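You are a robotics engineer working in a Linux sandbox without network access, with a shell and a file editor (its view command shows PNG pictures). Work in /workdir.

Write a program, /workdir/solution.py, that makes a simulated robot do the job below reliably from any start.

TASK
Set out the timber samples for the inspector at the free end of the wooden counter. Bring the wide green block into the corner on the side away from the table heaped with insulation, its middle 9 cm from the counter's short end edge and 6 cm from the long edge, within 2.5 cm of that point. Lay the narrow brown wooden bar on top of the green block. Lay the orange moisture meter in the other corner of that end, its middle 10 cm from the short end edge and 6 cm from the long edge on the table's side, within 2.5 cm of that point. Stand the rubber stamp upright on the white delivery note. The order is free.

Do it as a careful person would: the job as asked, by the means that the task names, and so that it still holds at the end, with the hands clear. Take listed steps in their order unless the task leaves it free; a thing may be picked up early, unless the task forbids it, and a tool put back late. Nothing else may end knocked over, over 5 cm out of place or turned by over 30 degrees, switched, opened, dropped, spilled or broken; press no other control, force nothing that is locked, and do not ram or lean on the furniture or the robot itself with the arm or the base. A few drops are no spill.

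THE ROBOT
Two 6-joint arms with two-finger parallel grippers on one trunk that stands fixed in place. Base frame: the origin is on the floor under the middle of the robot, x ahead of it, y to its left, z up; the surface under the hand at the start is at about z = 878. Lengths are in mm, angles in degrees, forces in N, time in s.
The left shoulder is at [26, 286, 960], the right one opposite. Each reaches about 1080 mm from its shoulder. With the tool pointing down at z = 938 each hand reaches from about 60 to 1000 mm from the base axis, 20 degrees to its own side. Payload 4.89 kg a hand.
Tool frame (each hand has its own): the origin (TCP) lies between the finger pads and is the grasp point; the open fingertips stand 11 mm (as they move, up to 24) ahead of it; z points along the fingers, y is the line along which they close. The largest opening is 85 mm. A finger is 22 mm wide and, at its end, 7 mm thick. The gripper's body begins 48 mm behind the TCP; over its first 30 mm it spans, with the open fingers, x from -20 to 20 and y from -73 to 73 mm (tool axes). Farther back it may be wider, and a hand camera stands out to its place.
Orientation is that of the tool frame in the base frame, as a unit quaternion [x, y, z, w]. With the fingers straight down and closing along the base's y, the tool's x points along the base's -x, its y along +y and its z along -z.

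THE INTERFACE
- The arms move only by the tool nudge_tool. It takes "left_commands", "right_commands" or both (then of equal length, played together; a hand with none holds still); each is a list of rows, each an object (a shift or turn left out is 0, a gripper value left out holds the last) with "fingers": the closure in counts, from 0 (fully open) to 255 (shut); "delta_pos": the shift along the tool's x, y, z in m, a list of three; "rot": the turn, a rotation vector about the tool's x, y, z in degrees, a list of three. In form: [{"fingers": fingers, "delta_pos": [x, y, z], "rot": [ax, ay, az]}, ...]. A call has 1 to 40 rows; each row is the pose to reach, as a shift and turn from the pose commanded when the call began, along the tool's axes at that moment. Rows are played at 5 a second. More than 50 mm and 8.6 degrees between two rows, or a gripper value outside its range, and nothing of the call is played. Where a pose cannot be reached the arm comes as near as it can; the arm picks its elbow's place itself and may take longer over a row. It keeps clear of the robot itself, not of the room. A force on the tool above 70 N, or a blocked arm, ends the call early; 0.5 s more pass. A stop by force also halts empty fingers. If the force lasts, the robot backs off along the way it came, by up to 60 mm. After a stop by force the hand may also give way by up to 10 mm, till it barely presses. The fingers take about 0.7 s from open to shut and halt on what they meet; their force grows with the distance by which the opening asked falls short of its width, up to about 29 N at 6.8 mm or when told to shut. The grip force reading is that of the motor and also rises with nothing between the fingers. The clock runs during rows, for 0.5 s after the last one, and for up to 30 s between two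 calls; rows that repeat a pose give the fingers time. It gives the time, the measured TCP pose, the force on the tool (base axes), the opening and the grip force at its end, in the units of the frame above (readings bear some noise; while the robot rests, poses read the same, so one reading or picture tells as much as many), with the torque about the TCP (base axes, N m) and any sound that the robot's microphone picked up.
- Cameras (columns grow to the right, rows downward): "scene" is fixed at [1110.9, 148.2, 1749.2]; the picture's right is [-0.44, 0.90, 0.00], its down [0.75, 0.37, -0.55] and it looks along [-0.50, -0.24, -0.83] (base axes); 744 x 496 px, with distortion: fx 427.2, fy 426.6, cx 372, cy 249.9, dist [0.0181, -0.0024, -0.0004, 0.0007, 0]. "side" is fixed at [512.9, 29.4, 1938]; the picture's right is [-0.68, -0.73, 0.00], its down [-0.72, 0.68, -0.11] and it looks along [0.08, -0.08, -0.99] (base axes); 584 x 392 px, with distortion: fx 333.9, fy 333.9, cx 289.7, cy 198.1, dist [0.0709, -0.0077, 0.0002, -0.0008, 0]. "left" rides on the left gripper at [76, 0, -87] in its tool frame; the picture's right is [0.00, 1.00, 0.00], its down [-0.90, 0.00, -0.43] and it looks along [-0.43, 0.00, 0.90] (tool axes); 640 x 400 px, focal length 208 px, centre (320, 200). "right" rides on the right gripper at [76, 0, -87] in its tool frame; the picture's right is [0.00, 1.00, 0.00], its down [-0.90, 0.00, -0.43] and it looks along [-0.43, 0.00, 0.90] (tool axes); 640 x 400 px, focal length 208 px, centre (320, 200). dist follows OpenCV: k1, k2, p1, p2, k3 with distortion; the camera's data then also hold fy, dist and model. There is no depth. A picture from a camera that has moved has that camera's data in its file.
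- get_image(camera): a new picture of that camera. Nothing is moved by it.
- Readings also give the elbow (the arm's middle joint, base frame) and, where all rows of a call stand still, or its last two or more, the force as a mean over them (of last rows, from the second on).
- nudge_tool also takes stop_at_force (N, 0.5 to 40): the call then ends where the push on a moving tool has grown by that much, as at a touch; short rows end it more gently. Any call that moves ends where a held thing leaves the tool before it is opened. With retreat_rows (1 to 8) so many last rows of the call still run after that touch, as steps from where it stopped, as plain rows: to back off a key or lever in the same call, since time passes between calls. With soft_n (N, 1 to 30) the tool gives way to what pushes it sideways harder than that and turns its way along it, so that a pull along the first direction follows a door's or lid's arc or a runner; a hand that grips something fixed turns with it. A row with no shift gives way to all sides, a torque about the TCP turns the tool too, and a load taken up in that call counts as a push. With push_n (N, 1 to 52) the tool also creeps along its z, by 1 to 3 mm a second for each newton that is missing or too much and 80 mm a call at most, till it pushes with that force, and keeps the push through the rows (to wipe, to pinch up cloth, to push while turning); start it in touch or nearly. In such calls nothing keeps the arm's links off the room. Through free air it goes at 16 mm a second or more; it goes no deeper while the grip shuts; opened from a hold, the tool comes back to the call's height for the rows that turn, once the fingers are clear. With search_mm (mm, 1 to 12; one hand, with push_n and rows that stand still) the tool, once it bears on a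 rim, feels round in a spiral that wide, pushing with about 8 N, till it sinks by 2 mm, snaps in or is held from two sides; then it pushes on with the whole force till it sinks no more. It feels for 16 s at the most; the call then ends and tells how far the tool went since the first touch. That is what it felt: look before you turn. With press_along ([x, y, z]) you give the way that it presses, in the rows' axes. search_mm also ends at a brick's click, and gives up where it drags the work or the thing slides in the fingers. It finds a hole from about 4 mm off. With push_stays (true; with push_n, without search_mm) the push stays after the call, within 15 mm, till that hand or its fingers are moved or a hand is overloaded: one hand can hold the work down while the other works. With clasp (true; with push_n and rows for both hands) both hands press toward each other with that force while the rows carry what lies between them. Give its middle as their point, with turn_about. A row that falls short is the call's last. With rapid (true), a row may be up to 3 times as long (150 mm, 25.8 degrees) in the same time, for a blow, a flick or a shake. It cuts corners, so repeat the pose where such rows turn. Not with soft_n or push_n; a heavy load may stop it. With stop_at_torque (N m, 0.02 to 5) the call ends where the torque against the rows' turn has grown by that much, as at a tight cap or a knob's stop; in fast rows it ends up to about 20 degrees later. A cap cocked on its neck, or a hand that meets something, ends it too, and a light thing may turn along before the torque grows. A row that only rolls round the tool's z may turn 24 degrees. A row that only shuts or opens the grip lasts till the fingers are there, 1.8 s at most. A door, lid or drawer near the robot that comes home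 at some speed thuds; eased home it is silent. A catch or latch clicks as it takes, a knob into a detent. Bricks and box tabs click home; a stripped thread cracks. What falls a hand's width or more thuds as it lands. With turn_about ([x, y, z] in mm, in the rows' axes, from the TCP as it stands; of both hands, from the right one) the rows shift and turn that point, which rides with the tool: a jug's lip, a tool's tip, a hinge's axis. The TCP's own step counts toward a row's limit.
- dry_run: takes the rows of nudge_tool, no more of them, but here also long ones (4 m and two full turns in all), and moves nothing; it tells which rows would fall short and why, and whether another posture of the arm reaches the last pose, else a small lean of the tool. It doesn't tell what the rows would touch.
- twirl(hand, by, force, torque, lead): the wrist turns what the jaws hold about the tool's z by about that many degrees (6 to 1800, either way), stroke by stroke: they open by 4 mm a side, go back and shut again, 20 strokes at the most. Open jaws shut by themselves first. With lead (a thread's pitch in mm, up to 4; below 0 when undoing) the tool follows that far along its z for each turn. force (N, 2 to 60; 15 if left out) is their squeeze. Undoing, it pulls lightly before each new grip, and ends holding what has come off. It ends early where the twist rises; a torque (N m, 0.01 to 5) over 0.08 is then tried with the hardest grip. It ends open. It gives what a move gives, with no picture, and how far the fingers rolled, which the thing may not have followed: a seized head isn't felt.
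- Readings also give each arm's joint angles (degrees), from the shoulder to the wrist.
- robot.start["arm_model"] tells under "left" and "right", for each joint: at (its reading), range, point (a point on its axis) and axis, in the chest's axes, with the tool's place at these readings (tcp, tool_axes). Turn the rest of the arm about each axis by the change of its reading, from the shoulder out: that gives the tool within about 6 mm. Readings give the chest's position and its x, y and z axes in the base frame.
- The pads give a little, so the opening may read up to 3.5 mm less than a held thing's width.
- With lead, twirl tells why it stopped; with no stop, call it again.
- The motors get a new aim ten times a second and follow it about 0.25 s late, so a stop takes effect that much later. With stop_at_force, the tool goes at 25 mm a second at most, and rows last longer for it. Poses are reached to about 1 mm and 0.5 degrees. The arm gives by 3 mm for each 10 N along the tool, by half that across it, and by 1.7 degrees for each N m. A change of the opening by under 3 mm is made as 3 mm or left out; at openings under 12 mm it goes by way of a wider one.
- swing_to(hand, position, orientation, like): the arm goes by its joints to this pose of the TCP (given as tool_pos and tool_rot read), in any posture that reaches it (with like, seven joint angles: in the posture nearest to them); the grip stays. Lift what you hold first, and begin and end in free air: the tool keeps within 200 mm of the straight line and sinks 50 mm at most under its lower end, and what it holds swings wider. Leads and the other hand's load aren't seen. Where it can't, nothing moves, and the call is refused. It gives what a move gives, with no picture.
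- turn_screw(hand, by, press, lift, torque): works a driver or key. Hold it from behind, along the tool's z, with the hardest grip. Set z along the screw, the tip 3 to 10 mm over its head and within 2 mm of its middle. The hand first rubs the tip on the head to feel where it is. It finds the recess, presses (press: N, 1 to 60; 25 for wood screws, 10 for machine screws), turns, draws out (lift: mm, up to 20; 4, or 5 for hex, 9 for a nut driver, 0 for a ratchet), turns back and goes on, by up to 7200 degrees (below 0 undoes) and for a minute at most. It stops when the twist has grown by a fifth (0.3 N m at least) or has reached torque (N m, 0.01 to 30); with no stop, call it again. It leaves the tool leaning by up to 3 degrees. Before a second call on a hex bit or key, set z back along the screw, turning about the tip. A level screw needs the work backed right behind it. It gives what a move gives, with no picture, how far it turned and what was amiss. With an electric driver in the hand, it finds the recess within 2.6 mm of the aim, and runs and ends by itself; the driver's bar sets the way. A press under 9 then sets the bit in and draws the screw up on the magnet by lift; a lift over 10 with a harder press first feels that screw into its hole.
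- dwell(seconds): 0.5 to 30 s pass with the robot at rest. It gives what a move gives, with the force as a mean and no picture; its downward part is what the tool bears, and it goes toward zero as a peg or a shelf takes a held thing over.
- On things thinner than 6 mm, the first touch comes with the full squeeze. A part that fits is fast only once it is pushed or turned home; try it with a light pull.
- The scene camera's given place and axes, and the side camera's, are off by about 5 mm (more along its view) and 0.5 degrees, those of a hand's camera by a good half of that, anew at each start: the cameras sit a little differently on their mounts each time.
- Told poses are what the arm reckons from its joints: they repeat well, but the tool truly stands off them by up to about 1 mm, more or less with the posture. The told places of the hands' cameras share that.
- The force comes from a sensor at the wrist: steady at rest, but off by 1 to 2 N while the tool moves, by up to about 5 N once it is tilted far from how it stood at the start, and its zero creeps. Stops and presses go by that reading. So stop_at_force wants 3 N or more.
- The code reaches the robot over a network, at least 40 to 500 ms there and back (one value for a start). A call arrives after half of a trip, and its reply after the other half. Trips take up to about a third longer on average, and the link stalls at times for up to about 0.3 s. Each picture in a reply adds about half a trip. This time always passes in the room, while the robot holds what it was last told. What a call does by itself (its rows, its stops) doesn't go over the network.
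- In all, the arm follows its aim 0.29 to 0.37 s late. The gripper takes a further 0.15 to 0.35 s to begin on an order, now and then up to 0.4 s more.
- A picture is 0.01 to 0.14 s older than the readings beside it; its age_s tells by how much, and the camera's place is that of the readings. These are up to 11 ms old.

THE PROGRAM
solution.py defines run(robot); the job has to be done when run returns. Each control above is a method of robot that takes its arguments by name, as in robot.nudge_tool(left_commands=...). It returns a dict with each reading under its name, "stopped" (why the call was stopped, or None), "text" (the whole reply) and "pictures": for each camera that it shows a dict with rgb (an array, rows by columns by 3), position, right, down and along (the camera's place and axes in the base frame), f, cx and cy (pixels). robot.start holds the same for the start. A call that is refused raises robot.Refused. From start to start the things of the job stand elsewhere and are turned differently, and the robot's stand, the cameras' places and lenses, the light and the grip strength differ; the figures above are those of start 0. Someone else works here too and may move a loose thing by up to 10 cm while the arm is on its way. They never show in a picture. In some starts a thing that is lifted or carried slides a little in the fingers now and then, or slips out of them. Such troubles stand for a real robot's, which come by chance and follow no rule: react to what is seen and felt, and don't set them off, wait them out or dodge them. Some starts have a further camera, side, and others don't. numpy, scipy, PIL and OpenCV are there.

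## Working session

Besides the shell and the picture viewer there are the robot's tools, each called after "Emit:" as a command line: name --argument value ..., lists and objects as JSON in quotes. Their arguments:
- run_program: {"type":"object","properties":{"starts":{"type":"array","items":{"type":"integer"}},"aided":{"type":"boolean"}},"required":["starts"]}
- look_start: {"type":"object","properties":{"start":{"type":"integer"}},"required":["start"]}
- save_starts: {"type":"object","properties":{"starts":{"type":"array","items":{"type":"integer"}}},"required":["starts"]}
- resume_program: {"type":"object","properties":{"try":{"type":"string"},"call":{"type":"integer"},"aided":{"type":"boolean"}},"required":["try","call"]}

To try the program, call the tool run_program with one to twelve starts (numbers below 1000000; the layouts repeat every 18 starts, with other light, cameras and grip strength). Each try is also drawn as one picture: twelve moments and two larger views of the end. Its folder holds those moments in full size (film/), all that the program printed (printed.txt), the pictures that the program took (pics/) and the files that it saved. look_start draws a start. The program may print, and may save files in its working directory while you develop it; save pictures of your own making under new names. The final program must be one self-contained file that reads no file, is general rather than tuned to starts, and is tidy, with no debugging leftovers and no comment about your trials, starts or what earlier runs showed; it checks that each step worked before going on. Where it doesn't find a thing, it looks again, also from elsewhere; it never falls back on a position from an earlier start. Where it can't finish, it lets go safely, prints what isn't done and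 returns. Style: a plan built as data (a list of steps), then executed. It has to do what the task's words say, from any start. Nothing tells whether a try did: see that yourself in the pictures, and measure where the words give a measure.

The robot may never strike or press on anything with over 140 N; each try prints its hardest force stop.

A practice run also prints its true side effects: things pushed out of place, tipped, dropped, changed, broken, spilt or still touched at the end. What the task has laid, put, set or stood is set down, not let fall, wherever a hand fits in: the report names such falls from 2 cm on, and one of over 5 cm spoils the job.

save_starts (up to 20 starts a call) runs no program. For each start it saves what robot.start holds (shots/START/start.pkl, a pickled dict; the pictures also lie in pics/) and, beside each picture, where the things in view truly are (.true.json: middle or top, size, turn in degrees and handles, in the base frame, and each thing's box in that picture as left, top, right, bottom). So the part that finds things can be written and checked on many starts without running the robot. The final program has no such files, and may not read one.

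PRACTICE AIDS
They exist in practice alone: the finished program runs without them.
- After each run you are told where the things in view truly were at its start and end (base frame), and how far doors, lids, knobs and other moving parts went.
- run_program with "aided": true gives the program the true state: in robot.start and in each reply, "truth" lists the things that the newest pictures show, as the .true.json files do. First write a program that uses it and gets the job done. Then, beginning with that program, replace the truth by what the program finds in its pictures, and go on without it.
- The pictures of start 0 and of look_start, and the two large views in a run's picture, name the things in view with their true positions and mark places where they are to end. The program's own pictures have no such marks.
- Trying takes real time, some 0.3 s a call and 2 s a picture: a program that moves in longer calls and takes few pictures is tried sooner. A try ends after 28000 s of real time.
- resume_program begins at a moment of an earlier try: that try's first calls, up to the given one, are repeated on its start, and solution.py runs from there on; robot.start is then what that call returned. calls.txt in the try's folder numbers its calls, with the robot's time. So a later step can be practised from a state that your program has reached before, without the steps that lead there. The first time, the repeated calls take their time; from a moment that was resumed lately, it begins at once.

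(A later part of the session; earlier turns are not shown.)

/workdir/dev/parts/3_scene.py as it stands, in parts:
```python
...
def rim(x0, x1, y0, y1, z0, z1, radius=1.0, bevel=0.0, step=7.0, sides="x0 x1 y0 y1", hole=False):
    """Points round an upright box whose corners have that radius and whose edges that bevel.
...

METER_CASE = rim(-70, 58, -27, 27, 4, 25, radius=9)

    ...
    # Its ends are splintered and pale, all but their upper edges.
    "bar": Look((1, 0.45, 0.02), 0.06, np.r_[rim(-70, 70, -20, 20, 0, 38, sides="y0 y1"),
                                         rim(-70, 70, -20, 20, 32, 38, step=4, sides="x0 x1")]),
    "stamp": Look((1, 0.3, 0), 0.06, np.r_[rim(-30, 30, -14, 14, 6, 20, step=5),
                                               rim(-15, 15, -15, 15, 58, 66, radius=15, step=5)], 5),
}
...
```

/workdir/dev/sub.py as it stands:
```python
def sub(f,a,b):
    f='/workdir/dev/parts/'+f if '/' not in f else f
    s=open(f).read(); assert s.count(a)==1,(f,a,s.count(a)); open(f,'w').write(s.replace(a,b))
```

```bash
cd /workdir && cat dev/parts/4_arm* dev/parts/5_plan*
```

```text
# ---------------------------------------------------------------- the arms

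@dataclass
class Posture:
    reached: np.ndarray
    yaw: np.ndarray      # of the tool, counted through the wrist's range and not wrapped
    twist: np.ndarray    # of the last joint
    joints: list         # the ends of upper arm, forearm and wrist


class Arm:
    """One arm: what it reaches with its elbow up, and its moves in the base frame."""

    def __init__(self, robot, name):
        self.robot, self.name, self.reading = robot, name, robot.start
        model = robot.start["arm_model"][name]
        points, axes = np.array(model["point"]), np.array(model["axis"])
        self.side = np.sign(points[0, 1])
        self.base = points[0] + robot.start["chest position"]
        self.upper, self.fore = (norm(np.cross(points[j] - points[i], axes[1])) for i, j in ((1, 3), (3, 4)))
        self.offset = abs((points[5] - points[0]) @ axes[1])
        self.wrist_link = abs((points[6] - points[5]) @ axes[5])
        self.hand_length = abs((model["tcp"] - points[5]) @ axes[6])
        self.rest = frame(self.base + (330, 260 * self.side, 220), 30 * self.side, pitch=180)
        self.camera = Camera()

    @property
    def pose(self):
        pose = frame(self.reading[self.name + "_tool_pos"])
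        pose[:3, :3] = Rotation.from_quat(self.reading[self.name + "_tool_rot"]).as_matrix()
        return pose

    @property
    def gap(self):
        return self.reading[self.name + "_finger_gap"]

    def view(self, picture):
        return self.camera.view(picture, self.pose, self.gap)

    def look(self):
        return self.view(self.robot.get_image(camera=self.name)["pictures"][self.name])

    def posture(self, poses):
        fingers, front = poses[..., :3, 2], -poses[..., :3, 0]
        wrist = place_of(poses) - self.hand_length * fingers
        out = wrist - self.base
        radius = np.maximum(norm(out[..., :2]), self.offset)
        heading = np.arctan2(out[..., 1], out[..., 0]) + self.side * np.arcsin(self.offset / radius)
        ahead, left = xyz(np.cos(heading), np.sin(heading)), xyz(-np.sin(heading), np.cos(heading))
        link = np.cross(fingers, left)
        square = np.maximum(norm(link), 1e-6)
        link /= square[..., None]
        knuckle = out - self.wrist_link * link
        far, high = (knuckle * ahead).sum(-1), knuckle[..., 2]
        span, a, b = np.hypot(far, high), self.upper, self.fore
        bend = np.degrees(np.arccos(np.clip((span ** 2 - a * a - b * b) / (2 * a * b), -1, 1)))
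        rise = np.arctan2(high, far) + np.arccos(np.clip((a * a + span ** 2 - b * b) / (2 * a * span), -1, 1))
        elbow = self.base + a * (np.cos(rise)[..., None] * ahead + xyz(z=np.sin(rise)))
        twist = np.degrees(np.arctan2((np.cross(front, link) * fingers).sum(-1), (link * front).sum(-1)))
        inward = -self.side * self.offset * left
        knuckle += self.base
        return Posture((bend > 16) & (bend < 150) & (np.abs(twist) < 166) & (square > 0.5) & (far > 110),
                       np.degrees(heading) + twist, twist,
                       [(self.base + inward, elbow + inward), (elbow, knuckle - inward), (knuckle, wrist)])

    def line(self, start, end, step, turn_step=7.0):
        """Poses on the straight way, turning the way round that the wrist allows."""
        yaws = self.posture(np.stack([start, end])).yaw
        leans = Rotation.from_matrix((frame(yaw=-yaws) @ np.stack([start, end]))[:, :3, :3])
        lean = (leans[0].inv() * leans[1]).as_rotvec(degrees=True)
        shift, turn = place_of(end) - place_of(start), yaws[1] - yaws[0]
        count = int(max(norm(shift) / step, (abs(turn) + norm(lean)) / turn_step)) + 1
        share = np.arange(1, count + 1) / count
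        poses = frame(place_of(start) + np.outer(share, shift), yaws[0] + share * turn)
        leaning = leans[0] * Rotation.from_rotvec(np.outer(share, lean), degrees=True)
        poses[:, :3, :3] = poses[:, :3, :3] @ leaning.as_matrix()
        return poses

    def path(self, waypoints, step=12.0, turn_step=8.0):
        return np.concatenate([self.line(a, b, step, turn_step) for a, b in zip(waypoints, waypoints[1:])])

    def play(self, rows, **options):
        """Returns why the arm stopped early, or None."""
        self.reading = self.robot.nudge_tool(**{self.name + "_commands": rows}, **options)
        return self.reading["stopped"]

    def move(self, target, step=35.0, **options):
        return self.follow(self.line(self.pose, target, step), **options)

    def follow(self, poses, **options):
        for first in range(0, len(poses), 40):
            rows = np.linalg.inv(self.pose) @ poses[first:first + 40]
            turns = Rotation.from_matrix(rows[:, :3, :3]).as_rotvec(degrees=True)
            stopped = self.play([{"delta_pos": (shift / 1000).tolist(), "rot": turn.tolist()}
                                 for shift, turn in zip(place_of(rows), turns)], **options)
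            if stopped:
                return stopped
        return None

    def set_fingers(self, gap):
        counts = int(np.clip((85.5 - gap) * 2.97, 0, 255)) if gap > 0 else 255
        self.play([{"fingers": counts}] * 4)

    def is_at(self, pose, distance, angle):
        off, turned = apart(self.pose, pose)
        return off < distance and turned < angle


# ---------------------------------------------------------------- planning

@dataclass
class Move:
    """One handling of a thing: the tool comes down on path[0] and follows the path."""
    kind: str
    thing: str
    arm: Arm
    gap: float
    path: list
    result: np.ndarray   # where the thing will then be

    @property
    def hover(self):
        return hover_over(self.path[0], self.gap)


class Planner:
    """Plans moves that the arms reach and that keep clear of what the scene holds."""

    def __init__(self, scene, arms):
        self.scene, self.arms = scene, arms

    def room_for(self, arm, poses, body, room):
        """The clearance of body and arm at each tool pose; minus infinity where out of reach."""
        result = np.full(len(poses), -np.inf)
        good = np.flatnonzero(arm.posture(poses).reached & (body.lowest(poses) > TOP + 1))
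        if len(good):
            links = np.concatenate([np.linspace(a, b, 6) for a, b in arm.posture(poses[good]).joints])
            result[good] = np.minimum(body.clearance(poses[good], room),
                                      room.distances(links).min((0, 2), initial=np.inf) - 65)
        return result

    def way_in(self, arm, poses, gap, room):
        """The least clearance of the hand between hovering and being at each pose."""
        hover = hover_over(poses, gap)
        gaps = self.room_for(arm, poses, hand_solid(gap), room)
        for share in (0.2, 0.45, 1.0):
            good = gaps > 0
            between = poses[good] + share * (hover[good] - poses[good])
            gaps[good] = np.minimum(gaps[good], self.room_for(arm, between, hand_solid(gap), room))
        return gaps

    @staticmethod
    def effort(arm, poses):
        """A slight liking for what the arm is near to, and for an untwisted wrist."""
        distance, angle = apart(arm.pose, poses)
        return np.minimum(distance / 8 + angle / 2, 12) + np.abs(arm.posture(poses).twist) / 30

    def travel(self, arm, target):
        """Waypoints that take the empty hand to the target, high over the counter."""
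        start, room = arm.pose, self.scene.room()
        hand = hand_solid(OPEN)
        ends = np.stack([start, target])
        inward = (arm.base - place_of(ends)) * (1, 1, 0)
        drawn_in = list(shifted(ends, 0.2 * inward + xyz(z=30)))
        home = frame(arm.base + (450, -100 * arm.side, 130), pitch=180)
        for vias in ([], drawn_in[:1], drawn_in[1:], drawn_in, [home], [drawn_in[0], home, drawn_in[1]]):
            poses = arm.path([start, *vias, target], 25)
            poses = poses[apart(poses, start)[0] > 30 * bool(vias)]
            floor = min(TOP + HOVER, hand.lowest(ends).min()) - 8
            if (self.room_for(arm, poses, hand, room) > TIGHT).all() and (hand.lowest(poses) > floor).all():
                return [*vias, target]
        raise Trouble(f"the {arm.name} hand has no clear way")

    def viewpoint(self, point, distance, swing=0.0):
        """An arm, and a tool pose from which its camera sees the point, as steeply as can be."""
        options = []
        for arm in self.arms:
            out = point - arm.base
            heading = np.degrees(np.arctan2(out[1], out[0])) + swing
            slant = np.arange(10 + 15 * bool(swing), 62, 4)
            sights = frame(point, heading, pitch=180 - slant) @ frame((0, 0, -distance))
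            poses = sights @ frame(pitch=12) @ frame((-76, 0, 87))
            good = self.room_for(arm, poses, hand_solid(OPEN), self.scene.room()) > ROOMY
            good &= hand_solid(OPEN).lowest(poses) > TOP + HOVER
            if good.any():
                options.append((norm(out), arm, poses[good.argmax()]))
        return min(options, key=lambda option: option[0])[1:] if options else None

    # Carrying

    @staticmethod
    def grasps(name, pose):
        """Tool poses that take the thing, its pose in the tool after each, and their costs."""
        thing = THINGS[name]
        grip, lying = thing.grip, pose[2, 2] < 0.7
        yaws = np.arange(0, 360, 30) if grip.round and not lying else (0, 180)
        offset, yaw, skew, roll, tilt = grid(grip.offsets, yaws, grip.skews, grip.rolls,
                                             (0, -12, 12, -22, 22, -30, 30, -38, 38, -45, 45))
        level = frame(apply(pose, np.array([grip.point], float))[0], yaw_of(pose, 2 * lying))
        points = level @ frame(xyz(offset))
        tools = (points @ frame(yaw=yaw + skew, roll=roll, pitch=180 + tilt)
                 @ frame((0, 0, grip.depth - fingertip(grip.width))))
        low = np.minimum(*(hand_solid(gap).lowest(tools) for gap in (grip.width, grip.opening)))
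        rise = np.maximum(TOP + 3 - low, 0)
        tools = raised(tools, rise)
        held = points @ frame(yaw=skew) @ np.linalg.inv(points) @ pose
        own = hand_solid(grip.opening).clearance(tools, thing.solid.at(pose))
        costs = (0.7 * np.abs(offset) + 2 * np.abs(skew) + 5 * np.abs(roll) + 0.8 * np.abs(tilt)
                 + 3 * np.maximum(ROOMY - own, 0))
        good = (rise < 11) & (own > 4)
        return tools[good], (np.linalg.inv(tools) @ held)[good], costs[good]

    def picks(self, arm, name, margin):
        """Those grasps with which this arm can lift the thing from where it is."""
        thing, room = THINGS[name], self.scene.room(without=name)
        tools, holds, costs = self.grasps(name, self.scene.poses[name])
        gaps = self.way_in(arm, tools, thing.grip.opening, room)
        gaps = np.minimum(gaps, thing.solid.clearance(raised(tools @ holds, LIFT), room))
        good = (gaps > margin) & arm.posture(raised(tools, LIFT + 10)).reached
        costs = costs + 2 * np.maximum(2 * ROOMY - gaps, 0) + self.effort(arm, tools)
        best = np.flatnonzero(good)[np.argsort(costs[good])[:60]]
        return tools[best], holds[best], costs[best]

    @staticmethod
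    def reaches(arm, name, holds, targets):
        """For each hold and target of the thing: 0 where the arm reaches it, else infinity."""
        tools = targets @ np.linalg.inv(holds)[:, None]
        hovers = hover_over(tools, THINGS[name].grip.opening)
        good = arm.posture(raised(tools, LIFT + 5)).reached & arm.posture(hovers).reached
        return np.where(good & (tools[..., 2, 2] < -0.6), 0, np.inf)

    def stopovers(self, name, goals, goal_costs):
        """Free spots on the counter from which the goal can be reached, with what that costs."""
        thing, scene = THINGS[name], self.scene
        x, y, yaw = grid(np.arange(100, COUNTER_WIDTH - 90, 45), np.arange(100, 800, 45), np.arange(0, 360, 30))
        spots = scene.corner @ frame(xyz(x, y), yaw)
        walls = scene.room(without=name).walls(TOP + HOVER)
        spots = spots[thing.solid.clearance(spots, walls, 60.0) > 45]
        spots = spots[thing.solid.clearance(spots, scene.solid("note").walls(TOP + 1)) > 12]
        _, holds, costs = self.grasps(name, frame((0, 0, TOP)))
        plain = np.argsort(costs)[:24]
        holds, costs = holds[plain], costs[plain]
        onward = np.full(len(spots), np.inf)
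        for arm in self.arms:
            to_goal = costs + (self.reaches(arm, name, holds, goals) + goal_costs).min(1)
            # Tried a little further out, so that the second grasp is not at the very limit.
            further = shifted(spots, 0.02 * (place_of(spots) - arm.base) * (1, 1, 0))
            onward = np.minimum(onward, (to_goal[:, None] + self.reaches(arm, name, holds, further)).min(0))
        detour = (norm(place_of(spots) - place_of(scene.poses[name]))
                  + norm(place_of(spots) - place_of(goals[0])))
        good = np.isfinite(onward)
        return spots[good], (70 + onward + detour / 25)[good]

    def carry(self, name, goals, goal_costs, margin):
        """The best way to lift the thing to one of its goal poses, or to a stopover."""
        thing, room = THINGS[name], self.scene.room(without=name)
        good = thing.solid.clearance(raised(goals, LIFT), room) > TIGHT
        if not good.any():
            raise Trouble(f"the place for the {name} is taken")
        goals, goal_costs = goals[good], goal_costs[good]
        spots, spot_costs = self.stopovers(name, goals, goal_costs)
        targets, target_costs = np.concatenate([goals, spots]), np.concatenate([goal_costs, spot_costs])
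        options = []
        for arm in self.arms:
            tools, holds, costs = self.picks(arm, name, margin)
            if not len(tools):
                continue
            places = targets @ np.linalg.inv(holds)[:, None]
            turns = np.abs(arm.posture(places).yaw - arm.posture(tools).yaw[:, None])
            totals = costs[:, None] + target_costs + self.reaches(arm, name, holds, targets) + turns / 15
            pick, target = np.unravel_index(np.argsort(totals, axis=None)[:150], totals.shape)
            gaps = self.way_in(arm, places[pick, target], thing.grip.opening, room)
            options += [(totals[i, j], arm, tools[i], holds[i], targets[j])
                        for i, j, gap in zip(pick, target, gaps) if gap > margin and totals[i, j] < np.inf]
        for _, arm, tool, hold, target in sorted(options, key=lambda option: option[0])[:8]:
            place = target @ np.linalg.inv(hold)
            route = self.route(arm, name, hold, tool, place, margin)
            if route:
                return Move("carry", name, arm, thing.grip.opening, [tool, *route, place], target)
        return None

    def route(self, arm, name, hold, pick, place, margin):
        """Waypoints from over the pick to over the place: low, and round what is in the way."""
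        thing, room = THINGS[name], self.scene.room(without=name)
        load = thing.solid.at(hold)
        body = hand_solid(thing.grip.width) + load
        start, end = raised(pick, LIFT), raised(place, LIFT)
        # A thing that is set upright on the way needs height to swing down.
        start = raised(start, TOP + LIFT - min(load.lowest(arm.line(start, shifted(
            end, place_of(start) - place_of(end)), 10)).min(), TOP + LIFT))
        x, y = grid(np.arange(70, COUNTER_WIDTH - 60, 40), np.arange(70, 800, 40))
        spots = apply(self.scene.corner, xyz(x, y))
        level = max(start[2, 3], end[2, 3])
        turning = arm.line(start, end, 10)
        detours = sum(norm((spots - place_of(pose))[:, :2]) for pose in (start, end))
        detours += norm((spots - place_of(end))[:, :2]) * (end[2, 3] - start[2, 3] > 10) / 4
        for extra in (0, 30, 60, 90):
            first, last = (raised(pose, (level + extra - pose[2, 3]) * bool(extra)) for pose in (start, end))
            vias = np.concatenate([shifted(pose, spots * (1, 1, 0) + xyz(z=level + extra) - place_of(pose))
                                   for pose in (turning[len(turning) // 2], end, start)])
            order = np.argsort(np.concatenate([detours, detours + 20, detours + 20]))[:360]
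            vias = vias[order][self.room_for(arm, vias[order], body, room) > 25]
            # It stays as low as it starts up to the point on the way, and rises there.
            for via in [[]] + [[raised(pose, first[2, 3] - pose[2, 3]), pose] for pose in vias[:90]]:
                poses = arm.path([first, *via, last])
                # Near its ends the way need be no clearer than the ends are.
                from_ends = np.minimum(apart(poses, first)[0], apart(poses, last)[0])
                wanted = np.minimum(margin + from_ends / 5, 22)
                gaps = self.room_for(arm, poses, body, room)
                # Less will do underneath.
                if (gaps > TIGHT).all() and (
                        np.maximum(gaps, self.room_for(arm, raised(poses, 10), body, room)) > wanted).all():
                    return [first, *via, last] + [end] * bool(extra)
        return None

    def legs(self, move, hold):
        """The way of a carry, cut into short legs that begin where the thing could be set down."""
        thing, room = THINGS[move.thing], self.scene.room(without=move.thing)
        poses = move.arm.path(move.path[1:-1], 13.5, 5.0)
        lowered = raised(poses, TOP - thing.solid.lowest(poses @ hold))
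        free = np.minimum(self.way_in(move.arm, lowered, thing.grip.opening, room),
                          thing.solid.clearance(lowered @ hold, room)) > ROOMY
        free &= self.scene.inset(place_of(lowered @ hold)) > 40
        cuts = [0]
        for index in np.flatnonzero(free[:-1]) + 1:
            if index >= cuts[-1] + 3:
                cuts.append(index)
        return np.split(poses, cuts[1:])

    # Sliding

    def contacts(self, name, here, room, drag_weight):
        """Ways to have fingers on the thing: (kind, tool pose in its axes, gap, ways, cost a mm)."""
        thing, found = THINGS[name], []
        body = sum((self.scene.solid(rider).at(np.linalg.inv(self.scene.poses[name]))
                    for rider in self.scene.riders(name)), thing.solid)
        middle, halves = place_of(thing.solid.frames[0]) * (1, 1, 0), thing.solid.halves[0]
        for way, flip in itertools.product(thing.push_ways, (0, 180)):
            back, side = halves[:2] if way[0] else halves[1::-1]
            for gap, weight in ((min(2 * side - 32, 70), 1.0), (22, 1.5)):
                at = middle - xyz(*way) * (back + 11) + xyz(z=8 + fingertip(gap))
                found.append(("push", frame(at, 90 * way[1] + flip, pitch=180), gap, [way], weight))
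        index, yaw, tilt = grid(range(len(thing.press_points)), np.arange(0, 360, 30), (0, -30, 30, 42))
        points = xyz(*np.array(thing.press_points)[index].T, thing.height)
        tools = frame(points, yaw, pitch=180 + tilt) @ frame((0, 0, -fingertip(0)))
        tools = raised(tools, 11 * np.abs(np.sin(np.radians(tilt))))
        own = hand_solid(0).clearance(raised(tools, 6), body)
        # Narrow things would tip if dragged sideways.
        ways = [w for w in itertools.product((-1, 0, 1), repeat=2) if any(w) and (halves[1] > 40 or not w[1])]
        for arm in self.arms:
            gaps = self.way_in(arm, here @ tools, 0, room)
            costs = (norm(points[:, :2] * (0.25, 0.5)) + np.abs(tilt) + 3 * np.maximum(20 - gaps, 0) + yaw % 90 / 5
                     + self.effort(arm, here @ tools))
            good = np.flatnonzero((gaps > TIGHT) & (own > 5))
            found += [("drag", tools[i], 0, ways, drag_weight) for i in good[np.argsort(costs[good])[:2]]]
        return found

    def liftable(self, name, cells):
        """Whether the thing could be lifted with ease from each of these poses."""
        thing, room = THINGS[name], self.scene.room(without=name)
        _, holds, costs = self.grasps(name, frame((0, 0, TOP)))
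        free = thing.solid.clearance(raised(cells, LIFT), room) > 2 * ROOMY + 4
        done = np.zeros(len(cells), bool)
        for arm in self.arms:
            reached = np.isfinite(self.reaches(arm, name, holds[costs < 80][::3], cells))
            for hold, good in list(zip(holds[costs < 80][::3], reached))[:400]:
                left = good & free & ~done
                if left.any():
                    done[left] = self.room_for(arm, cells[left] @ np.linalg.inv(hold),
                                               hand_solid(thing.grip.opening), room) > 2 * ROOMY + 4
        return done

    def slide(self, name, goal=None, drag_weight=3.0):
        """The first stroke of the best series that slides the thing to the goal.

        Without a goal, it goes to where it can be lifted. The search runs over a grid of
        places, with one layer for each way to have the fingers on the thing.
        """
        thing, scene, pose = THINGS[name], self.scene, self.scene.poses[name]
        room = scene.room(without=name)
        # Two fingers square the thing to themselves, so pushes may turn it toward its goal.
        askew = 0 if goal is None else wrap(yaw_of(goal) - yaw_of(pose), 90)
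        here = frame(place_of(pose), yaw_of(pose) + np.clip(askew, -12, 12))
        way = np.zeros(2) if goal is None else place_of(np.linalg.inv(here) @ goal)[:2]
        counts = np.round(way / 10).astype(int)
        pitch = np.where(counts == 0, 10, way / np.where(counts == 0, 1, counts))
        spread = (32, 10) if goal is None else (12, 12)
        i, j = grid(*(np.arange(min(c, 0) - s, max(c, 0) + s + 1) for c, s in zip(counts, spread)))
        cells = here @ frame(xyz(i * pitch[0], j * pitch[1]))
        gaps = thing.solid.clearance(cells, room.walls(TOP + thing.solid.corners()[..., 2].max()))
        paper = thing.solid.clearance(cells, scene.solid("note").walls(TOP + 1))
        inset = scene.inset(place_of(cells))
        at_start = (i == 0) & (j == 0)
        good = (gaps > min(TIGHT, gaps[at_start][0] - 1)) & (inset > min(35, inset[at_start][0] - 1))
        i, j, cells = i[good], j[good], cells[good]
        risk = (np.maximum(15 - gaps, 0) / 2 + np.maximum(12 - paper, 0) + np.maximum(50 - inset, 0) / 10)[good]
        number = {key: k for k, key in enumerate(zip(i.tolist(), j.tolist()))}
        size, start = len(cells), number[0, 0]
        if goal is None:
            ends = np.flatnonzero(self.liftable(name, cells))
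        else:
            ends = np.flatnonzero((i == counts[0]) & (j == counts[1]))

        layers, edges, everywhere = [None], [], np.arange(size)
        neighbours = {(a, b): np.array([number.get((p + a, q + b), -1) for p, q in number])
                      for a, b in itertools.product((-1, 0, 1), repeat=2)}
        for contact, arm in itertools.product(self.contacts(name, here, room, drag_weight), self.arms):
            kind, tool, gap, ways, weight = contact
            entry = shifted(tool, -20 * xyz(*ways[0])) if kind == "push" else tool
            clear = self.room_for(arm, cells @ tool, hand_solid(gap), room)
            clear[~arm.posture(hover_over(cells @ tool, gap)).reached] = -np.inf
            enter = np.minimum(clear, self.room_for(arm, cells @ entry, hand_solid(gap), room))
            enter[~arm.posture(hover_over(cells @ entry, gap)).reached] = -np.inf
            base, ok = len(layers) * size, clear > TIGHT
            layers.append((kind, arm, gap, tool, entry))
            toll = 120 + 25 * np.maximum(14 - enter, 0) + 3 * self.effort(arm, cells @ entry)
            edges.append((everywhere[enter > TIGHT], base + everywhere[enter > TIGHT], toll[enter > TIGHT]))
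            edges.append((base + everywhere[ok], everywhere[ok], np.ones(ok.sum())))
            for step in ways:
                to = neighbours[step]
                can = ok & (to >= 0) & ok[to]
                # Pressed down, a thing catches on the seams between the counter's boards.
                crosswise = abs(here[:3, :3] @ xyz(*step) @ scene.corner[:3, 0]) * (kind == "drag")
                cost = 10 * (norm(step) * (weight + risk[to] + np.maximum(12 - clear[to], 0) / 2) + crosswise)
                # Dragged by a point that does not lead its middle, it swings round.
                cost += norm(place_of(tool)[:2] - max(place_of(tool)[:2] @ step, 0) * np.array(step) / norm(step) ** 2) * (kind == "drag")
                edges.append((base + everywhere[can], base + to[can], cost[can]))
        tails, heads, costs = map(np.concatenate, zip(*edges))
        graph = sparse.csr_matrix((costs, (tails, heads)), shape=(len(layers) * size,) * 2)
        totals, before = dijkstra(graph, indices=start, return_predecessors=True)
        ends = ends[np.isfinite(totals[ends]) & (ends != start)]
        if not len(ends):
            return None

        nodes = [ends[totals[ends].argmin()]]
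        while nodes[0] != start:
            nodes.insert(0, before[nodes[0]])
        kind, arm, gap, tool, entry = layers[nodes[1] // size]
        stroke = cells[[node % size for node in itertools.takewhile(lambda node: node >= size, nodes[1:])]]
        every = 7 if kind == "push" else 2
        waypoints = [*stroke[every:-1:every], stroke[-1]]
        return Move(kind, name, arm, gap, [here @ entry] + [cell @ tool for cell in waypoints], stroke[-1])
```

```bash
cd /workdir && cat dev/parts/6_job* dev/log.py dev/sub.py; cat dev/cmp.py; ls runs dev
```

```text
# ---------------------------------------------------------------- the job

class Job:
    def __init__(self, robot):
        self.robot = robot
        self.arms = [Arm(robot, "left"), Arm(robot, "right")]
        self.scene = Scene()
        self.planner = Planner(self.scene, self.arms)
        self.slips = 0   # drags that the thing did not follow

    # Getting about

    def travel(self, arm, target):
        """Takes the empty hand to the target, with the other arm out of its way."""
        for other in self.arms:
            if other is not arm and not other.is_at(other.rest, 30, 20):
                self.fly(other, other.rest)
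        self.fly(arm, target)

    def fly(self, arm, target):
        self.rise(arm)
        if arm.is_at(target, 1.5, 0.7):
            return
        for waypoint in self.planner.travel(arm, target):
            if arm.move(waypoint):
                raise Trouble(f"the {arm.name} hand was stopped on its way")
        if not arm.is_at(target, 3, 1.5):
            arm.move(target)
        if not arm.is_at(target, 8, 4):
            raise Trouble(f"the {arm.name} hand fell short")

    @staticmethod
    def rise(arm):
        """Draws the hand up from between the things, and opens it."""
        for _ in range(3):
            if hand_solid(arm.gap).lowest(arm.pose) < TOP + HOVER - 15:
                arm.move(hover_over(arm.pose, arm.gap), step=15)
        if arm.gap < OPEN - 3:
            arm.set_fingers(OPEN)

    # Looking

    def look_at(self, points, distance, swing=0.0):
        """Views of those of the points that a hand's camera can be brought to see."""
        views = []
        for point in points:
            viewpoint = self.planner.viewpoint(point, distance, swing)
            if viewpoint:
                self.travel(*viewpoint)
                views.append(viewpoint[0].look())
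        return views

    def find_counter(self):
        views = [arm.view(self.robot.start["pictures"][arm.name]) for arm in self.arms]
        for point in xyz((400, 400, 800, 400), (-250, 250, -250, -600), TOP):
            views += self.look_at([point], 450)
            if self.scene.find_counter(views):
                return
        raise Trouble("the counter was not found")

    def survey(self, views=()):
        """Looks over the free end of the counter, and again from other sides if anything is missing."""
        points = apply(self.scene.corner, xyz((540, 130, 130, 540), (130, 130, 500, 560)))
        views = list(views)
        for distance, swing in ((420, 0), (330, 50), (330, -50)):
            views += self.look_at(points, distance, swing)
            if self.scene.survey(views):
                return

    def find(self, name):
        """Looks for a thing that was lost from sight: from several sides, then all over the counter."""
        expected, views = self.scene.poses[name], []
        for swing in (0, 60, -60):
            views += self.look_at([place_of(expected)], 280, swing)
            if self.scene.locate(views, name, expected):
                return
        self.survey(views)

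    def check(self, arm, name, must_see):
        """Looks from where the hand is, and goes in search of the thing if it is missing."""
        view = arm.look()
        if not self.scene.update(view, name) and (must_see or self.scene.is_gone(view, name)):
            self.find(name)

    def watch(self, arm, name, slack):
        """Looks in the middle of a move, which ends if anything is not where it is believed to be."""
        view, before = arm.look(), dict(self.scene.poses)
        lost = not self.scene.update(view, name) and self.scene.is_gone(view, name)
        if lost or self.scene.change_since(before) > slack:
            raise Mishap("something is not where it was expected")

    # Handling

    def come_down(self, move, beyond=0.0):
        """Lowers the hand on the start of the move by feel. Returns whether it touched anything."""
        arm, touched = move.arm, None
        if move.gap < OPEN:
            arm.set_fingers(move.gap)
        for pose in arm.line(arm.pose, raised(move.path[0], -beyond), 36):
            touched = arm.move(pose, step=4, stop_at_force=5)
            self.watch(arm, move.thing, 10)
            if touched:
                break
        if not arm.is_at(move.path[0], 5 + beyond / 2, 5):
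            raise Mishap("the hand did not come down as planned")
        return bool(touched)

    def carry(self, move):
        arm, name, width = move.arm, move.thing, THINGS[move.thing].grip.width
        self.come_down(move)
        arm.set_fingers(0)
        self.scene.locate([arm.look()], name, self.scene.poses[name])
        hold = np.linalg.inv(arm.pose) @ self.scene.poses[name]
        try:
            if abs(arm.gap - width) > 9:
                raise Mishap(f"the jaws closed to {arm.gap:.0f} mm")
            self.haul(move, hold)
        finally:
            height = THINGS[name].solid.lowest(arm.pose @ hold) - TOP
            if arm.gap > width - 9 and height > 2:
                # Down until something bears it.
                arm.move(raised(arm.pose, -height - 5), step=2.5, stop_at_force=4)
            self.scene.poses[name] = self.scene.resting(name, arm.pose @ hold)
            arm.set_fingers(move.gap)

    def haul(self, move, hold):
        """Takes the held thing along. Wherever it could be set down, looks whether it slides in the jaws."""
        arm, name = move.arm, move.thing
        if arm.move(move.path[1], step=4, stop_at_force=12):
            raise Mishap("it could not be lifted")
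        for leg in self.planner.legs(move, hold):
            self.scene.poses[name] = arm.pose @ hold
            view, before = arm.look(), dict(self.scene.poses)
            if self.scene.sag(view, name) > 7:
                raise Mishap("it slides in the jaws")
            self.scene.follow_others(view, name)
            if self.scene.change_since(before) > 10:
                raise Mishap("something else has moved")
            stopped = arm.follow(leg)
            if arm.gap < THINGS[name].grip.width - 9:
                raise Mishap("it slipped out")
            if stopped or not arm.is_at(leg[-1], 8, 5):
                raise Mishap("the arm fell short")

    def push(self, move):
        self.come_down(move)
        way = place_of(move.path[-1]) - place_of(move.path[0])
        try:
            self.slide(move, step=6, stop_at_force=14)
        finally:
            move.arm.move(shifted(move.arm.pose, -7 * way / norm(way)))

    def drag(self, move):
        arm = move.arm
        if not self.come_down(move, beyond=7):
            raise Mishap("its top was not felt")
        press = {"push_n": min(14 + 5 * self.slips, 24), "press_along": (-arm.pose[2, :3]).tolist()}
        arm.play([{}] * 4, **press)
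        try:
            self.slide(move, step=5, stop_at_force=25, **press)
        except Mishap:
            self.slips += 1
            raise
        finally:
            arm.move(raised(arm.pose, 10), step=5)

    def slide(self, move, **options):
        """Follows the path at the hand's present height, as long as the thing keeps with the hand."""
        arm, level = move.arm, move.arm.pose[2, 3]
        for waypoint in move.path[1:]:
            stopped = arm.move(raised(waypoint, arm.pose[2, 3] - waypoint[2, 3]), **options)
            short = (place_of(arm.pose) - place_of(move.path[-1])) * (1, 1, 0)
            self.scene.poses[move.thing] = shifted(move.result, short)
            if stopped or abs(arm.pose[2, 3] - level) > 3:
                raise Mishap("it caught on something")
            self.watch(arm, move.thing, 14)

    # Steps

    def goal_of(self, step):
        """The pose in which the step's thing is to end."""
        if step.on:
            return raised(self.scene.poses[step.on], THINGS[step.on].height)
        # The robot stands at the counter's open side; the table adjoins the other one.
        across = step.from_side if step.side == "open" else COUNTER_WIDTH - step.from_side
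        return self.scene.corner @ frame((across, step.from_end, 0), 90)

    def unseen(self, step):
        return [name for name in (step.thing, step.on) if name and name not in self.scene.poses]

    def is_done(self, step, share=0.7):
        """Whether the thing was last seen upright in its place, within that share of the tolerance."""
        if self.unseen(step):
            return False
        pose = self.scene.poses[step.thing]
        off = place_of(pose) - place_of(self.goal_of(step))
        return norm(off[:2]) < share * step.within and abs(off[2]) < 10 and pose[2, 2] > 0.95

    def next_move(self, step, easy_only):
        name, goal, planner = step.thing, self.goal_of(step), self.planner
        drag_weight = 3.0 * 2 ** self.slips
        if THINGS[name].grip is None:
            return planner.slide(name, goal, drag_weight)
        turns = np.arange(0, 360, 15)
        askew = np.abs(wrap(turns, 180)) * (not THINGS[name].grip.round)
        allowed = askew <= (15 if step.on else 90)
        goals, costs = goal @ frame(yaw=turns[allowed]), 0.6 * askew[allowed]
        move = planner.carry(name, goals, costs, ROOMY)
        if move or easy_only:
            return move
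        if THINGS[name].press_points:
            move = planner.slide(name, None, drag_weight)
        return move or planner.carry(name, goals, costs, TIGHT)

    def do(self, step, easy_only):
        """Moves the step's thing until it is seen to be in its place."""
        name, replans = step.thing, 0
        for _ in range(40):
            if self.is_done(step, 0.4):
                return
            if self.unseen(step):
                raise Trouble(f"the {self.unseen(step)[0]} was not found")
            move, before = self.next_move(step, easy_only), dict(self.scene.poses)
            if move is None:
                raise Trouble(f"no clear way to move the {name} was found")
            self.travel(move.arm, move.hover)
            self.check(move.arm, name, must_see=False)
            if self.scene.change_since(before) > 2.5 + replans or not move.arm.is_at(move.hover, 8, 4):
                replans += 1
                continue
            replans = 0
            try:
                getattr(self, move.kind)(move)
            except Mishap as mishap:
                print(f"Moving the {name}: {mishap}; looking again.")
            self.rise(move.arm)
            self.check(move.arm, name, must_see=True)
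        raise Trouble(f"the {name} would not come to its place")

    def work(self, plan, reasons):
        """Goes through the plan in rounds, first doing what is easy, and surveys the result of each."""
        self.find_counter()
        self.survey()
        for round_number in range(5):
            pending = [step for step in plan if not self.is_done(step)]
            if not pending:
                return
            for step in pending:
                # What another thing is to lie on goes to its place first, if it can.
                if round_number < 2 and any(s.thing == step.on and not self.is_done(s) for s in plan):
                    continue
                try:
                    self.do(step, easy_only=round_number == 0)
                except Trouble as trouble:
                    reasons[step] = trouble
            self.survey()


def run(robot):
    job, reasons = Job(robot), {}
    try:
        job.work(PLAN, reasons)
    except (Trouble, robot.Refused) as trouble:
        reasons = dict.fromkeys(PLAN, trouble)
    for arm in job.arms:
        try:
            job.fly(arm, arm.rest)
        except (Trouble, robot.Refused) as trouble:
            print(f"The {arm.name} hand is not back at rest: {trouble}.")
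    undone = [step for step in PLAN if not job.is_done(step, 1.0)]
    for step in undone:
        print(f"Not done: {step.text} ({reasons.get(step, 'it is not in its place')}).")
    if not undone:
        print("Everything was seen in its place.")


# ======== dev: logging
import json, time
def _fmt(p):
    z = p[:3, 2]
    return f"{place_of(p).round().astype(int).tolist()} yaw {wrap(yaw_of(p) + 180):.0f} tilt {np.degrees(np.arccos(min(1, -z[2]))):.0f} roll {np.degrees(np.arcsin(p[2, 1])):.0f}"
_next = Job.next_move
def _next_move(self, step, easy):
    t = time.process_time(); m = _next(self, step, easy)
    if m is None: print("plan", step.thing, None)
    else: m.note = (f"{m.kind} {m.thing} {m.arm.name} gap {m.gap} from {_fmt(m.path[0])} n={len(m.path)} zmax {max(p[2,3] for p in m.path):.0f} -> {place_of(m.result).round().astype(int).tolist()} yaw {yaw_of(m.result):.0f} ({time.process_time() - t:.1f}s)")
    return m
Job.next_move = _next_move
def _wrapkind(kind):
    f = getattr(Job, kind)
    def g(self, move):
        print(f"#{self.robot.n} {move.note}"); return f(self, move)
    setattr(Job, kind, g)
for _k in ("carry", "push", "drag"): _wrapkind(_k)
class Spy:
    def __init__(self, robot):
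        self.r, self.start, self.Refused, self.n, self.log = robot, robot.start, robot.Refused, 0, []
    def __getattr__(self, k):
        f = getattr(self.r, k)
        def g(**kw):
            r = f(**kw); self.n += 1
            h = "left" if "left_commands" in kw or kw.get("camera") == "left" else "right"
            e = {"n": self.n, "call": k, "hand": h, "cam": kw.get("camera"), "opt": {a: b for a, b in kw.items() if "commands" not in a}}
            e.update({a: r.get(b) for a, b in (("t", "time_s"), ("stopped", "stopped"), ("pos", h + "_tool_pos"), ("rot", h + "_tool_rot"), ("gap", h + "_finger_gap"), ("F", h + "_contact_force"), ("M", h + "_moment"), ("q", h + "_joint angles"), ("truth", "truth"))})
            e["sound"] = [l for l in r["text"].split("\n") if "sound" in l or "heard" in l]
            if e["sound"]: print("   SOUND", self.n, e["sound"])
            if e["stopped"] and "as was asked" not in e["stopped"]: print("   STOP", self.n, e["stopped"][:110])
            e["belief"] = {n: [*place_of(p).round(1), round(yaw_of(p), 1)] for n, p in JOB[0].scene.poses.items()} if JOB else {}
            self.log.append(e)
            SPY[:] = [self]
            return r
        return g
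_run = run
def run(robot):
    spy = Spy(robot)
    try: _run(spy)
    finally: json.dump(spy.log, open("log.json", "w"), default=lambda o: np.asarray(o).tolist())

JOB, SPY = [], []
_init = Job.__init__
def _init2(self, robot): _init(self, robot); JOB[:] = [self]
Job.__init__ = _init2
def _note(key, value):
    if SPY: SPY[0].log[-1].setdefault(key, []).append(value)
_sag = Scene.sag
def _sag2(self, view, name):
    s = _sag(self, view, name); _note("sag", [name, int(s), self.poses[name].tolist()]); return s
Scene.sag = _sag2
_best = Search.best
def _best2(self, guesses):
    p, q = _best(self, guesses); n = [k for k in LOOKS if LOOKS[k] is self.look][0]
    _note("fits", [n, len(self.images), [*place_of(p).round(1), round(yaw_of(p), 1)], round(float(q), 2)])
    if q < CERTAIN: print("   WEAK", SPY[0].n, n, round(float(q), 2))
    return p, q
Search.best = _best2
_gone = Scene.is_gone
def _gone2(self, view, name):
    g = _gone(self, view, name)
    if g: print("   GONE", SPY[0].n, name)
    return g
Scene.is_gone = _gone2
def sub(f,a,b):
    f='/workdir/dev/parts/'+f if '/' not in f else f
    s=open(f).read(); assert s.count(a)==1,(f,a,s.count(a)); open(f,'w').write(s.replace(a,b))
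"""Fits and sags of logged (aided-flag) runs against the truth."""
from vis import *
verbose='-v' in sys.argv
E={}; SG=[]
for run in sorted(sum((glob.glob(a) for a in sys.argv[1:] if a!='-v'),[])):
  for d in load(run):
    e=d['entry']
    try: t=truths(d)
    except (IndexError,KeyError): continue
    for n,nv,p,q in e.get('fits',[]):
      if n not in('counter','planks') and nv==1 and not any(S.NAMES.get(k)==n for k in d['now']): continue
      er=err(n,S.frame(p[:3],p[3]),t[n]); 
      if q>S.CERTAIN: E.setdefault(n,[]).append((S.norm(er[:2]),abs(er[2]),q))
      if S.norm(er[:2])>6 or q<.33 or (abs(er[2])>6 and n!='stamp'): print(run[5:],d['n'],n,nv,er,q,'gap',d['hand']['gap'])
    for n,s,p in e.get('sag',[]):
      c=[o for k,o in d['truth'].items() if S.NAMES.get(k)==n][0]
      true=p[2][3]+{'bar':19,'meter':14,'stamp':39}[n]-c['centre'][2]; SG.append((n,s,true))
      if abs(s-true)>3.5 or (verbose and true>3): print(run[5:],d['n'],'sag',n,s,round(true,1),'t',e['t'])
for n,v in E.items(): v=np.array(v); print(n,len(v),'err',np.percentile(v[:,0],[50,95,100]),'yaw',np.percentile(v[:,1],[50,100]),'q',np.percentile(v[:,2],[0,5,50]))
for n in('stamp','bar','meter'):
  v=np.array([s-t for k,s,t in SG if k==n]); 
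  if len(v): print('sag err',n,len(v),np.percentile(v,[0,5,50,95,100]))
dev:
aided.py
build.sh
cmp.py
data.py
exp_base.py
fake.py
judge.py
lay.py
log.py
m1.png
m2.png
mont.py
parts
py
showfit.py
showlog.py
slides.py
sub.py
t_cal.py
t_cal2.py
t_dims.py
t_gone.py
t_q.py
t_sag.py
t_shape.py
t_survey.py
t_track.py
truth.py
vis.py

runs:
002_start0
003_start3
003_start4
004_start9
005_start0
005_start1
005_start3
005_start4
006_start20
006_start21
006_start23
006_start24
006_start25
006_start26
006_start27
006_start28
006_start29
006_start30
006_start31
006_start32
007_start25
007_start27
008_start0
008_start1
008_start2
008_start3
008_start4
008_start5
008_start6
008_start8
```

```bash
cd /workdir && cat dev/t_track.py dev/t_sag.py dev/t_gone.py dev/vis.py dev/py; cat dev/fake.py; cat dev/judge.py
```

```text
from vis import *
import pickle
from multiprocessing import Pool
def one(run):
  out=[]; rng=np.random.default_rng(0)
  for d in load(run):
    if d['hand']['pos'][2]>1060: continue
    t=truths(d); n=min(('stamp','bar','meter','block'),key=lambda n:np.linalg.norm(S.place_of(t[n])[:2]-d['hand']['pos'][:2])-(n=='block')*20-(n=='bar')*21*(t['bar'][2,3]>900))
    if not any(S.NAMES.get(k)==n for k in d['now']): continue
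    v=view(d); t0=time.process_time(); sc=S.Scene(); sc.corner=t['counter']; sc.poses={k:t[k] for k in S.THINGS}
    ex=sc.resting(n,t[n]@S.frame(S.xyz(*rng.uniform(-3,3,2))))
    if abs(ex[2,3]-t[n][2,3])>3: continue
    s=sc.search([v],n,ex); g=sc.guesses(n,ex); p,q=s.best(g); dt=time.process_time()-t0
    s.images=[(v,v.tint(s.look.tint,hidden(t,n)+sc.solid(n)))]; pf,qf=s.best(g)
    out.append(dict(file=d['file'],n=n,e=err(n,p,t[n]),q=q,qf=qf,pf=pf,dt=dt,p=p,t=t[n],gap=d['hand']['gap'],d=d))
  return out
if __name__=='__main__':
  R=sum(Pool(2).map(one,sorted(sum((glob.glob(a) for a in sys.argv[1:]),[]))),[])
  pickle.dump(R,open('/tmp/track.pkl','wb'))
  for n in('stamp','bar','meter','block'):
    r=[a for a in R if a['n']==n]; e=np.array([a['e'] for a in r])
    print(n,len(r),'err',np.percentile(S.norm(e[:,:2]),[50,90,99,100]),'yaw',np.percentile(abs(e[:,2]),[50,90,100]),'q',np.percentile([a['q'] for a in r],[0,2,10,50]),'false',np.percentile([a['qf'] for a in r],[50,90,98,100]),'t',np.mean([a['dt'] for a in r]).round(2))
  bad=sorted(R,key=lambda a:-S.norm(a['e'][:2]))[:3]+sorted(R,key=lambda a:a['q'])[:3]; fa=sorted(R,key=lambda a:-a['qf'])[:3]
  mont([draw(view(a['d']),{a['n']:a['p']}) for a in bad]+[draw(view(a['d']),{a['n']:a['pf']}) for a in fa],'dev/m1.png',3,560,[f"{a['file'][5:]} {a['e']} q {a['q']:.2f} {a['qf']:.2f}" for a in bad+fa])
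from vis import *
items=[]
for run in sorted(sum((glob.glob(a) for a in sys.argv[1:]),[])):
  for d in load(run):
    for n,s,p in d['entry'].get('sag',[]):
      t=truths(d); p=np.array(p); c=[o for k,o in d['truth'].items() if S.NAMES.get(k)==n][0]
      sc=S.Scene(); sc.corner=t['counter']; sc.poses={k:t[k] for k in S.THINGS}
      items.append((n,sc.search([view(d)],n),p,p[2,3]+{'bar':19,'meter':14,'stamp':39}[n]-c['centre'][2],d))
def z(reach):
  def f(s,p): D=np.arange(-4.,32); return D[s.scores(S.raised(p,-D),reach).argmax()]
  return f
def xz(reach,w=3):
  def f(s,p):
    x,y,D=S.grid(np.arange(-w,w+.1,1),(-1,0,1),np.arange(-4.,32)); return D[s.scores(S.raised(p@S.frame(S.xyz(x,y)),-D),reach).argmax()]
  return f
for name,f in (('z2',z(2)),('z1',z(1)),('z.6',z(.6)),('xz1',xz(1)),('xz.6',xz(.6))):
  print(name,*[f"{n} {np.percentile([f(s,p)-t for k,s,p,t,_ in items if k==n],[0,5,50,95,100])}" for n in('stamp','bar','meter')])
from vis import *
from multiprocessing import Pool
import pickle
def one(run):
  out=[]; rng=np.random.default_rng(0)
  for d in load(run):
    try: t=truths(d)
    except (IndexError,KeyError): continue
    if d['entry'].get('sag') or (20<d['hand']['gap']<64 and '007' not in run and d['hand']['pos'][2]<1000): continue
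    v=view(d); sc=S.Scene(); sc.corner=t['counter']; sc.poses={k:t[k] for k in S.THINGS}
    for n in('note','meter','block','bar','stamp'):
      if not any(S.NAMES.get(k)==n for k in d['now']): continue
      s=sc.search([v],n); r=[]
      a=rng.uniform(0,6.28)
      for p in (t[n]@S.frame(S.xyz(*rng.uniform(-2,2,2))),t[n]@S.frame(rng.uniform(50,100)*S.xyz(np.cos(a),np.sin(a)))):
        sight=np.isfinite(s.steps(p[None],2.)).mean(); q=p; st=s.steps(q[None],s.look.reach*.7)
        r+=[sight,np.nansum(st)/max(np.isfinite(st).sum(),1),S.apart(p,q)[0]]
      out.append((n,d['file'],S.norm(v.eye-S.place_of(t[n])),*r))
  return out
if __name__=='__main__':
  R=sum(Pool(2).map(one,sorted(glob.glob('runs/00[567]_*'))),[]); pickle.dump(R,open('/tmp/gone.pkl','wb'))
  for n in('note','meter','block','bar','stamp'):
    r=np.array([a[2:] for a in R if a[0]==n])
    for lo,hi in((.1,.2),(.2,.35),(.35,.5),(.5,1.1)):
      a=r[(r[:,1]>lo)&(r[:,1]<=hi)]; b=r[(r[:,4]>lo)&(r[:,4]<=hi)]
      if len(a) and len(b): print(n,lo,len(a),'true',np.percentile(a[:,2],[0,2,10,50]),'moved',len(b),np.percentile(b[:,5],[50,80,95]))
  for a in sorted([a for a in R if a[3]>.2],key=lambda a:a[4])[:14]: print(a[:2],np.array(a[2:6]))
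import sys; sys.path[:0]=['/workdir','/workdir/dev']
import types,glob,time
from data import *; from mont import mont
S=types.ModuleType('S'); sys.modules['S']=S
exec(''.join(open(f).read() for f in sorted(glob.glob('/workdir/dev/parts/*.py'))),S.__dict__)
src=open('/workdir/dev/aided.py').read(); exec(src[:src.index('class View')] if 'class View' in src else src,S.__dict__)
def tool(d):
    h=d['hand']; T=S.frame(h['pos']); T[:3,:3]=S.Rotation.from_quat(h['rot']).as_matrix(); return T
CAMS={}
def camera(run,cam):
    if (run,cam) not in CAMS:
        c=CAMS[run,cam]=S.Camera()
        for d in [d for d in load(run) if d['cam']==cam and d['hand']['gap']>84.5][:3]: c.view(picture(d['file']),tool(d),85)
    return CAMS[run,cam]
def view(d):
    v=camera(d['file'].split('/pics')[0],d['cam']).view(picture(d['file']),tool(d),min(d['hand']['gap'],84.4)); v.file=d['file']; return v
def truths(d):
    S.TRUE.clear(); S.TRUE.update(d['truth']); t={n:S.true_pose(n) for n in S.THINGS}; t['counter']=S.true_corner(); return t
def err(n,p,t):
    e=S.place_of(p)-S.place_of(t); return np.r_[e[:2],S.wrap(S.yaw_of(p)-S.yaw_of(t),360 if n in('meter','planks','counter') else 180)]
def hidden(t,n):
    return sum([S.THINGS[k].solid.at(t[k]) for k in S.THINGS if k not in(n,'note') and not(k=='block' and n=='bar' and t['bar'][2,3]>900)],S.Solid.of())
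def draw(v,poses,rgb=None):
    im=picture(v.file)['rgb'] if rgb is None else rgb
    for n,p in poses.items():
        o=S.LOOKS[n].outline; foot,top=(S.apply(p,S.xyz(o[:,0],o[:,1],z)) for z in o[:,4:6].T); out=S.xyz(o[:,2],o[:,3])@p[:3,:3].T
        fr=((v.eye-foot)*out).sum(-1)[:,None]; P=np.where(fr>0,foot,top); ab=((v.eye-P)@p[:3,2])[:,None]
        P=P+o[:,6:]*(ab*out-fr*p[:3,2])/np.hypot(ab,fr)
        for u in v.pixels(P):
            if abs(u).max()<2000: cv2.circle(im,tuple(np.int32(u*8)),6,(0,0,255),-1,cv2.LINE_AA,3)
    return im
np.set_printoptions(precision=2,suppress=True,linewidth=200)
#!/bin/bash
cd /workdir; PYTHONPATH=$PYTHONPATH:/workdir/dev:/workdir OMP_NUM_THREADS=1 OPENBLAS_NUM_THREADS=1 python3 "$@"
"""Kinematic stand-in for the robot: checks planning offline."""
import sys; sys.path[:0]=['/workdir','/workdir/dev']
import numpy as np, solution as S, truth as T
def setup(s):
    st=T.start(s); st['truth']=list(T.truth(s).values())
    class R:
        start=st; n=0
    job=S.Job(R); job.scene.first_sight(st); job.scene.survey([])
    return job
def put(arm,p,gap=85):
    arm.reading=dict(arm.reading); arm.reading[arm.name+'_tool_pos']=S.place_of(p); arm.reading[arm.name+'_tool_rot']=S.Rotation.from_matrix(p[:3,:3]).as_quat(); arm.reading[arm.name+'_finger_gap']=gap
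def go(job,arm,p):
    for o in job.arms:
        if o is not arm: job.planner.travel(o,job.rest_pose(o),85); put(o,job.rest_pose(o))
    job.planner.travel(arm,p,85); put(arm,p)
def sim(job):
    for easy,step in S.itertools.product((True,False),S.PLAN):
        for k in range(8):
            if job.is_done(step): break
            m=job.next_move(step,easy)
            if m is None: print('later' if easy else 'FAIL',step.thing); break
            print(m.note); go(job,m.arm,m.hover); put(m.arm,S.hover_over(m.path[-1],m.gap)); job.scene.poses[step.thing]=m.result
        else: print('LOOP')
if __name__=='__main__':
  for s in map(int,sys.argv[1:]):
    print('==',s); job=setup(s)
    for p in S.apply(job.scene.corner,S.xyz((540,130,130,540),(130,130,500,560))):
        go(job,*job.planner.viewpoint(p,420))
    sim(job)
"""Judges runs from the truth lines of their report / final truth."""
import sys,glob,os
print(os.listdir(sorted(glob.glob('/workdir/runs/007*'))[0]))
```

```bash
cd /workdir && cat > /tmp/e.py <<'E'
from sub import sub
sub('3_scene.py','METER_CASE = rim(-70, 58, -27, 27, 4, 25, radius=9)','METER_CASE = rim(-71.4, 58.5, -27.9, 27.9, 0.3, 27.2, radius=9.7, bevel=7.7)')
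sub('3_scene.py','''np.r_[rim(-70, 70, -20, 20, 0, 38, sides="y0 y1"),
                                         rim(-70, 70, -20, 20, 32, 38, step=4, sides="x0 x1")]),''','''np.r_[rim(-70, 70, -20, 20, 2, 36, sides="y0 y1"),
                                             rim(-71, 71, -20, 20, 32.5, 36, step=4, sides="x0 x1")]),''')
sub('3_scene.py','''np.r_[rim(-30, 30, -14, 14, 6, 20, step=5),
                                               rim(-15, 15, -15, 15, 58, 66, radius=15, step=5)], 5),''','''np.r_[rim(-30.6, 30.6, -14.8, 14.8, 0, 17.8, radius=2, bevel=4.7, step=5),
                                           rim(-15.4, 15.4, -15.4, 15.4, 64, 68.4, radius=15.4, bevel=2.2, step=5)], 5),''')
E
dev/py /tmp/e.py; time dev/py dev/t_track.py 'runs/007_*' 'runs/008_*'; dev/py dev/t_sag.py 'runs/00[78]_*'
```

```text
stamp 50 err [0.65 1.5  2.   2.13] yaw [0.84 2.29 5.4 ] q [0.3  0.3  0.35 0.47] false [0.08 0.19 0.23 0.24] t 0.2
bar 116 err [0.9  1.57 2.35 2.95] yaw [0.36 0.82 3.89] q [0.24 0.3  0.34 0.42] false [0.13 0.19 0.22 0.26] t 0.21
meter 139 err [1.06 2.94 7.19 8.76] yaw [ 0.44  1.52 10.63] q [0.27 0.3  0.39 0.52] false [0.19 0.23 0.25 0.28] t 0.27
block 236 err [0.91 1.99 3.68 6.07] yaw [0.3  0.86 3.26] q [0.21 0.27 0.41 0.46] false [0.11 0.18 0.22 0.27] t 0.23
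z2 stamp [-2.6  -2.18  0.89  2.71  3.3 ] bar [-4.59 -4.06 -1.1   2.98  4.9 ] meter [-3.12 -1.36  0.13  1.44  1.6 ]
z1 stamp [-2.49 -1.48  0.7   2.17  2.3 ] bar [-9.3  -4.25 -1.1   1.42  5.01] meter [-2.66 -1.5   0.29  1.54  2.24]
z.6 stamp [-2.49 -1.51  0.7   1.87  2.29] bar [-10.3   -4.15  -1.01   2.21   7.01] meter [-2.66 -1.5   0.27  1.54  2.62]
xz1 stamp [-1.49 -0.32  0.93  2.7   3.79] bar [-4.59 -3.   -0.79  1.89  5.82] meter [-4.28 -3.16 -0.28  1.01  1.61]
xz.6 stamp [-1.49 -0.48  0.8   2.65  3.39] bar [-3.5  -2.56 -0.8   1.29  3.  ] meter [-4.12 -2.43 -0.21  1.55  6.89]
real	2m40.309s
user	4m15.802s
sys	0m3.168s
```

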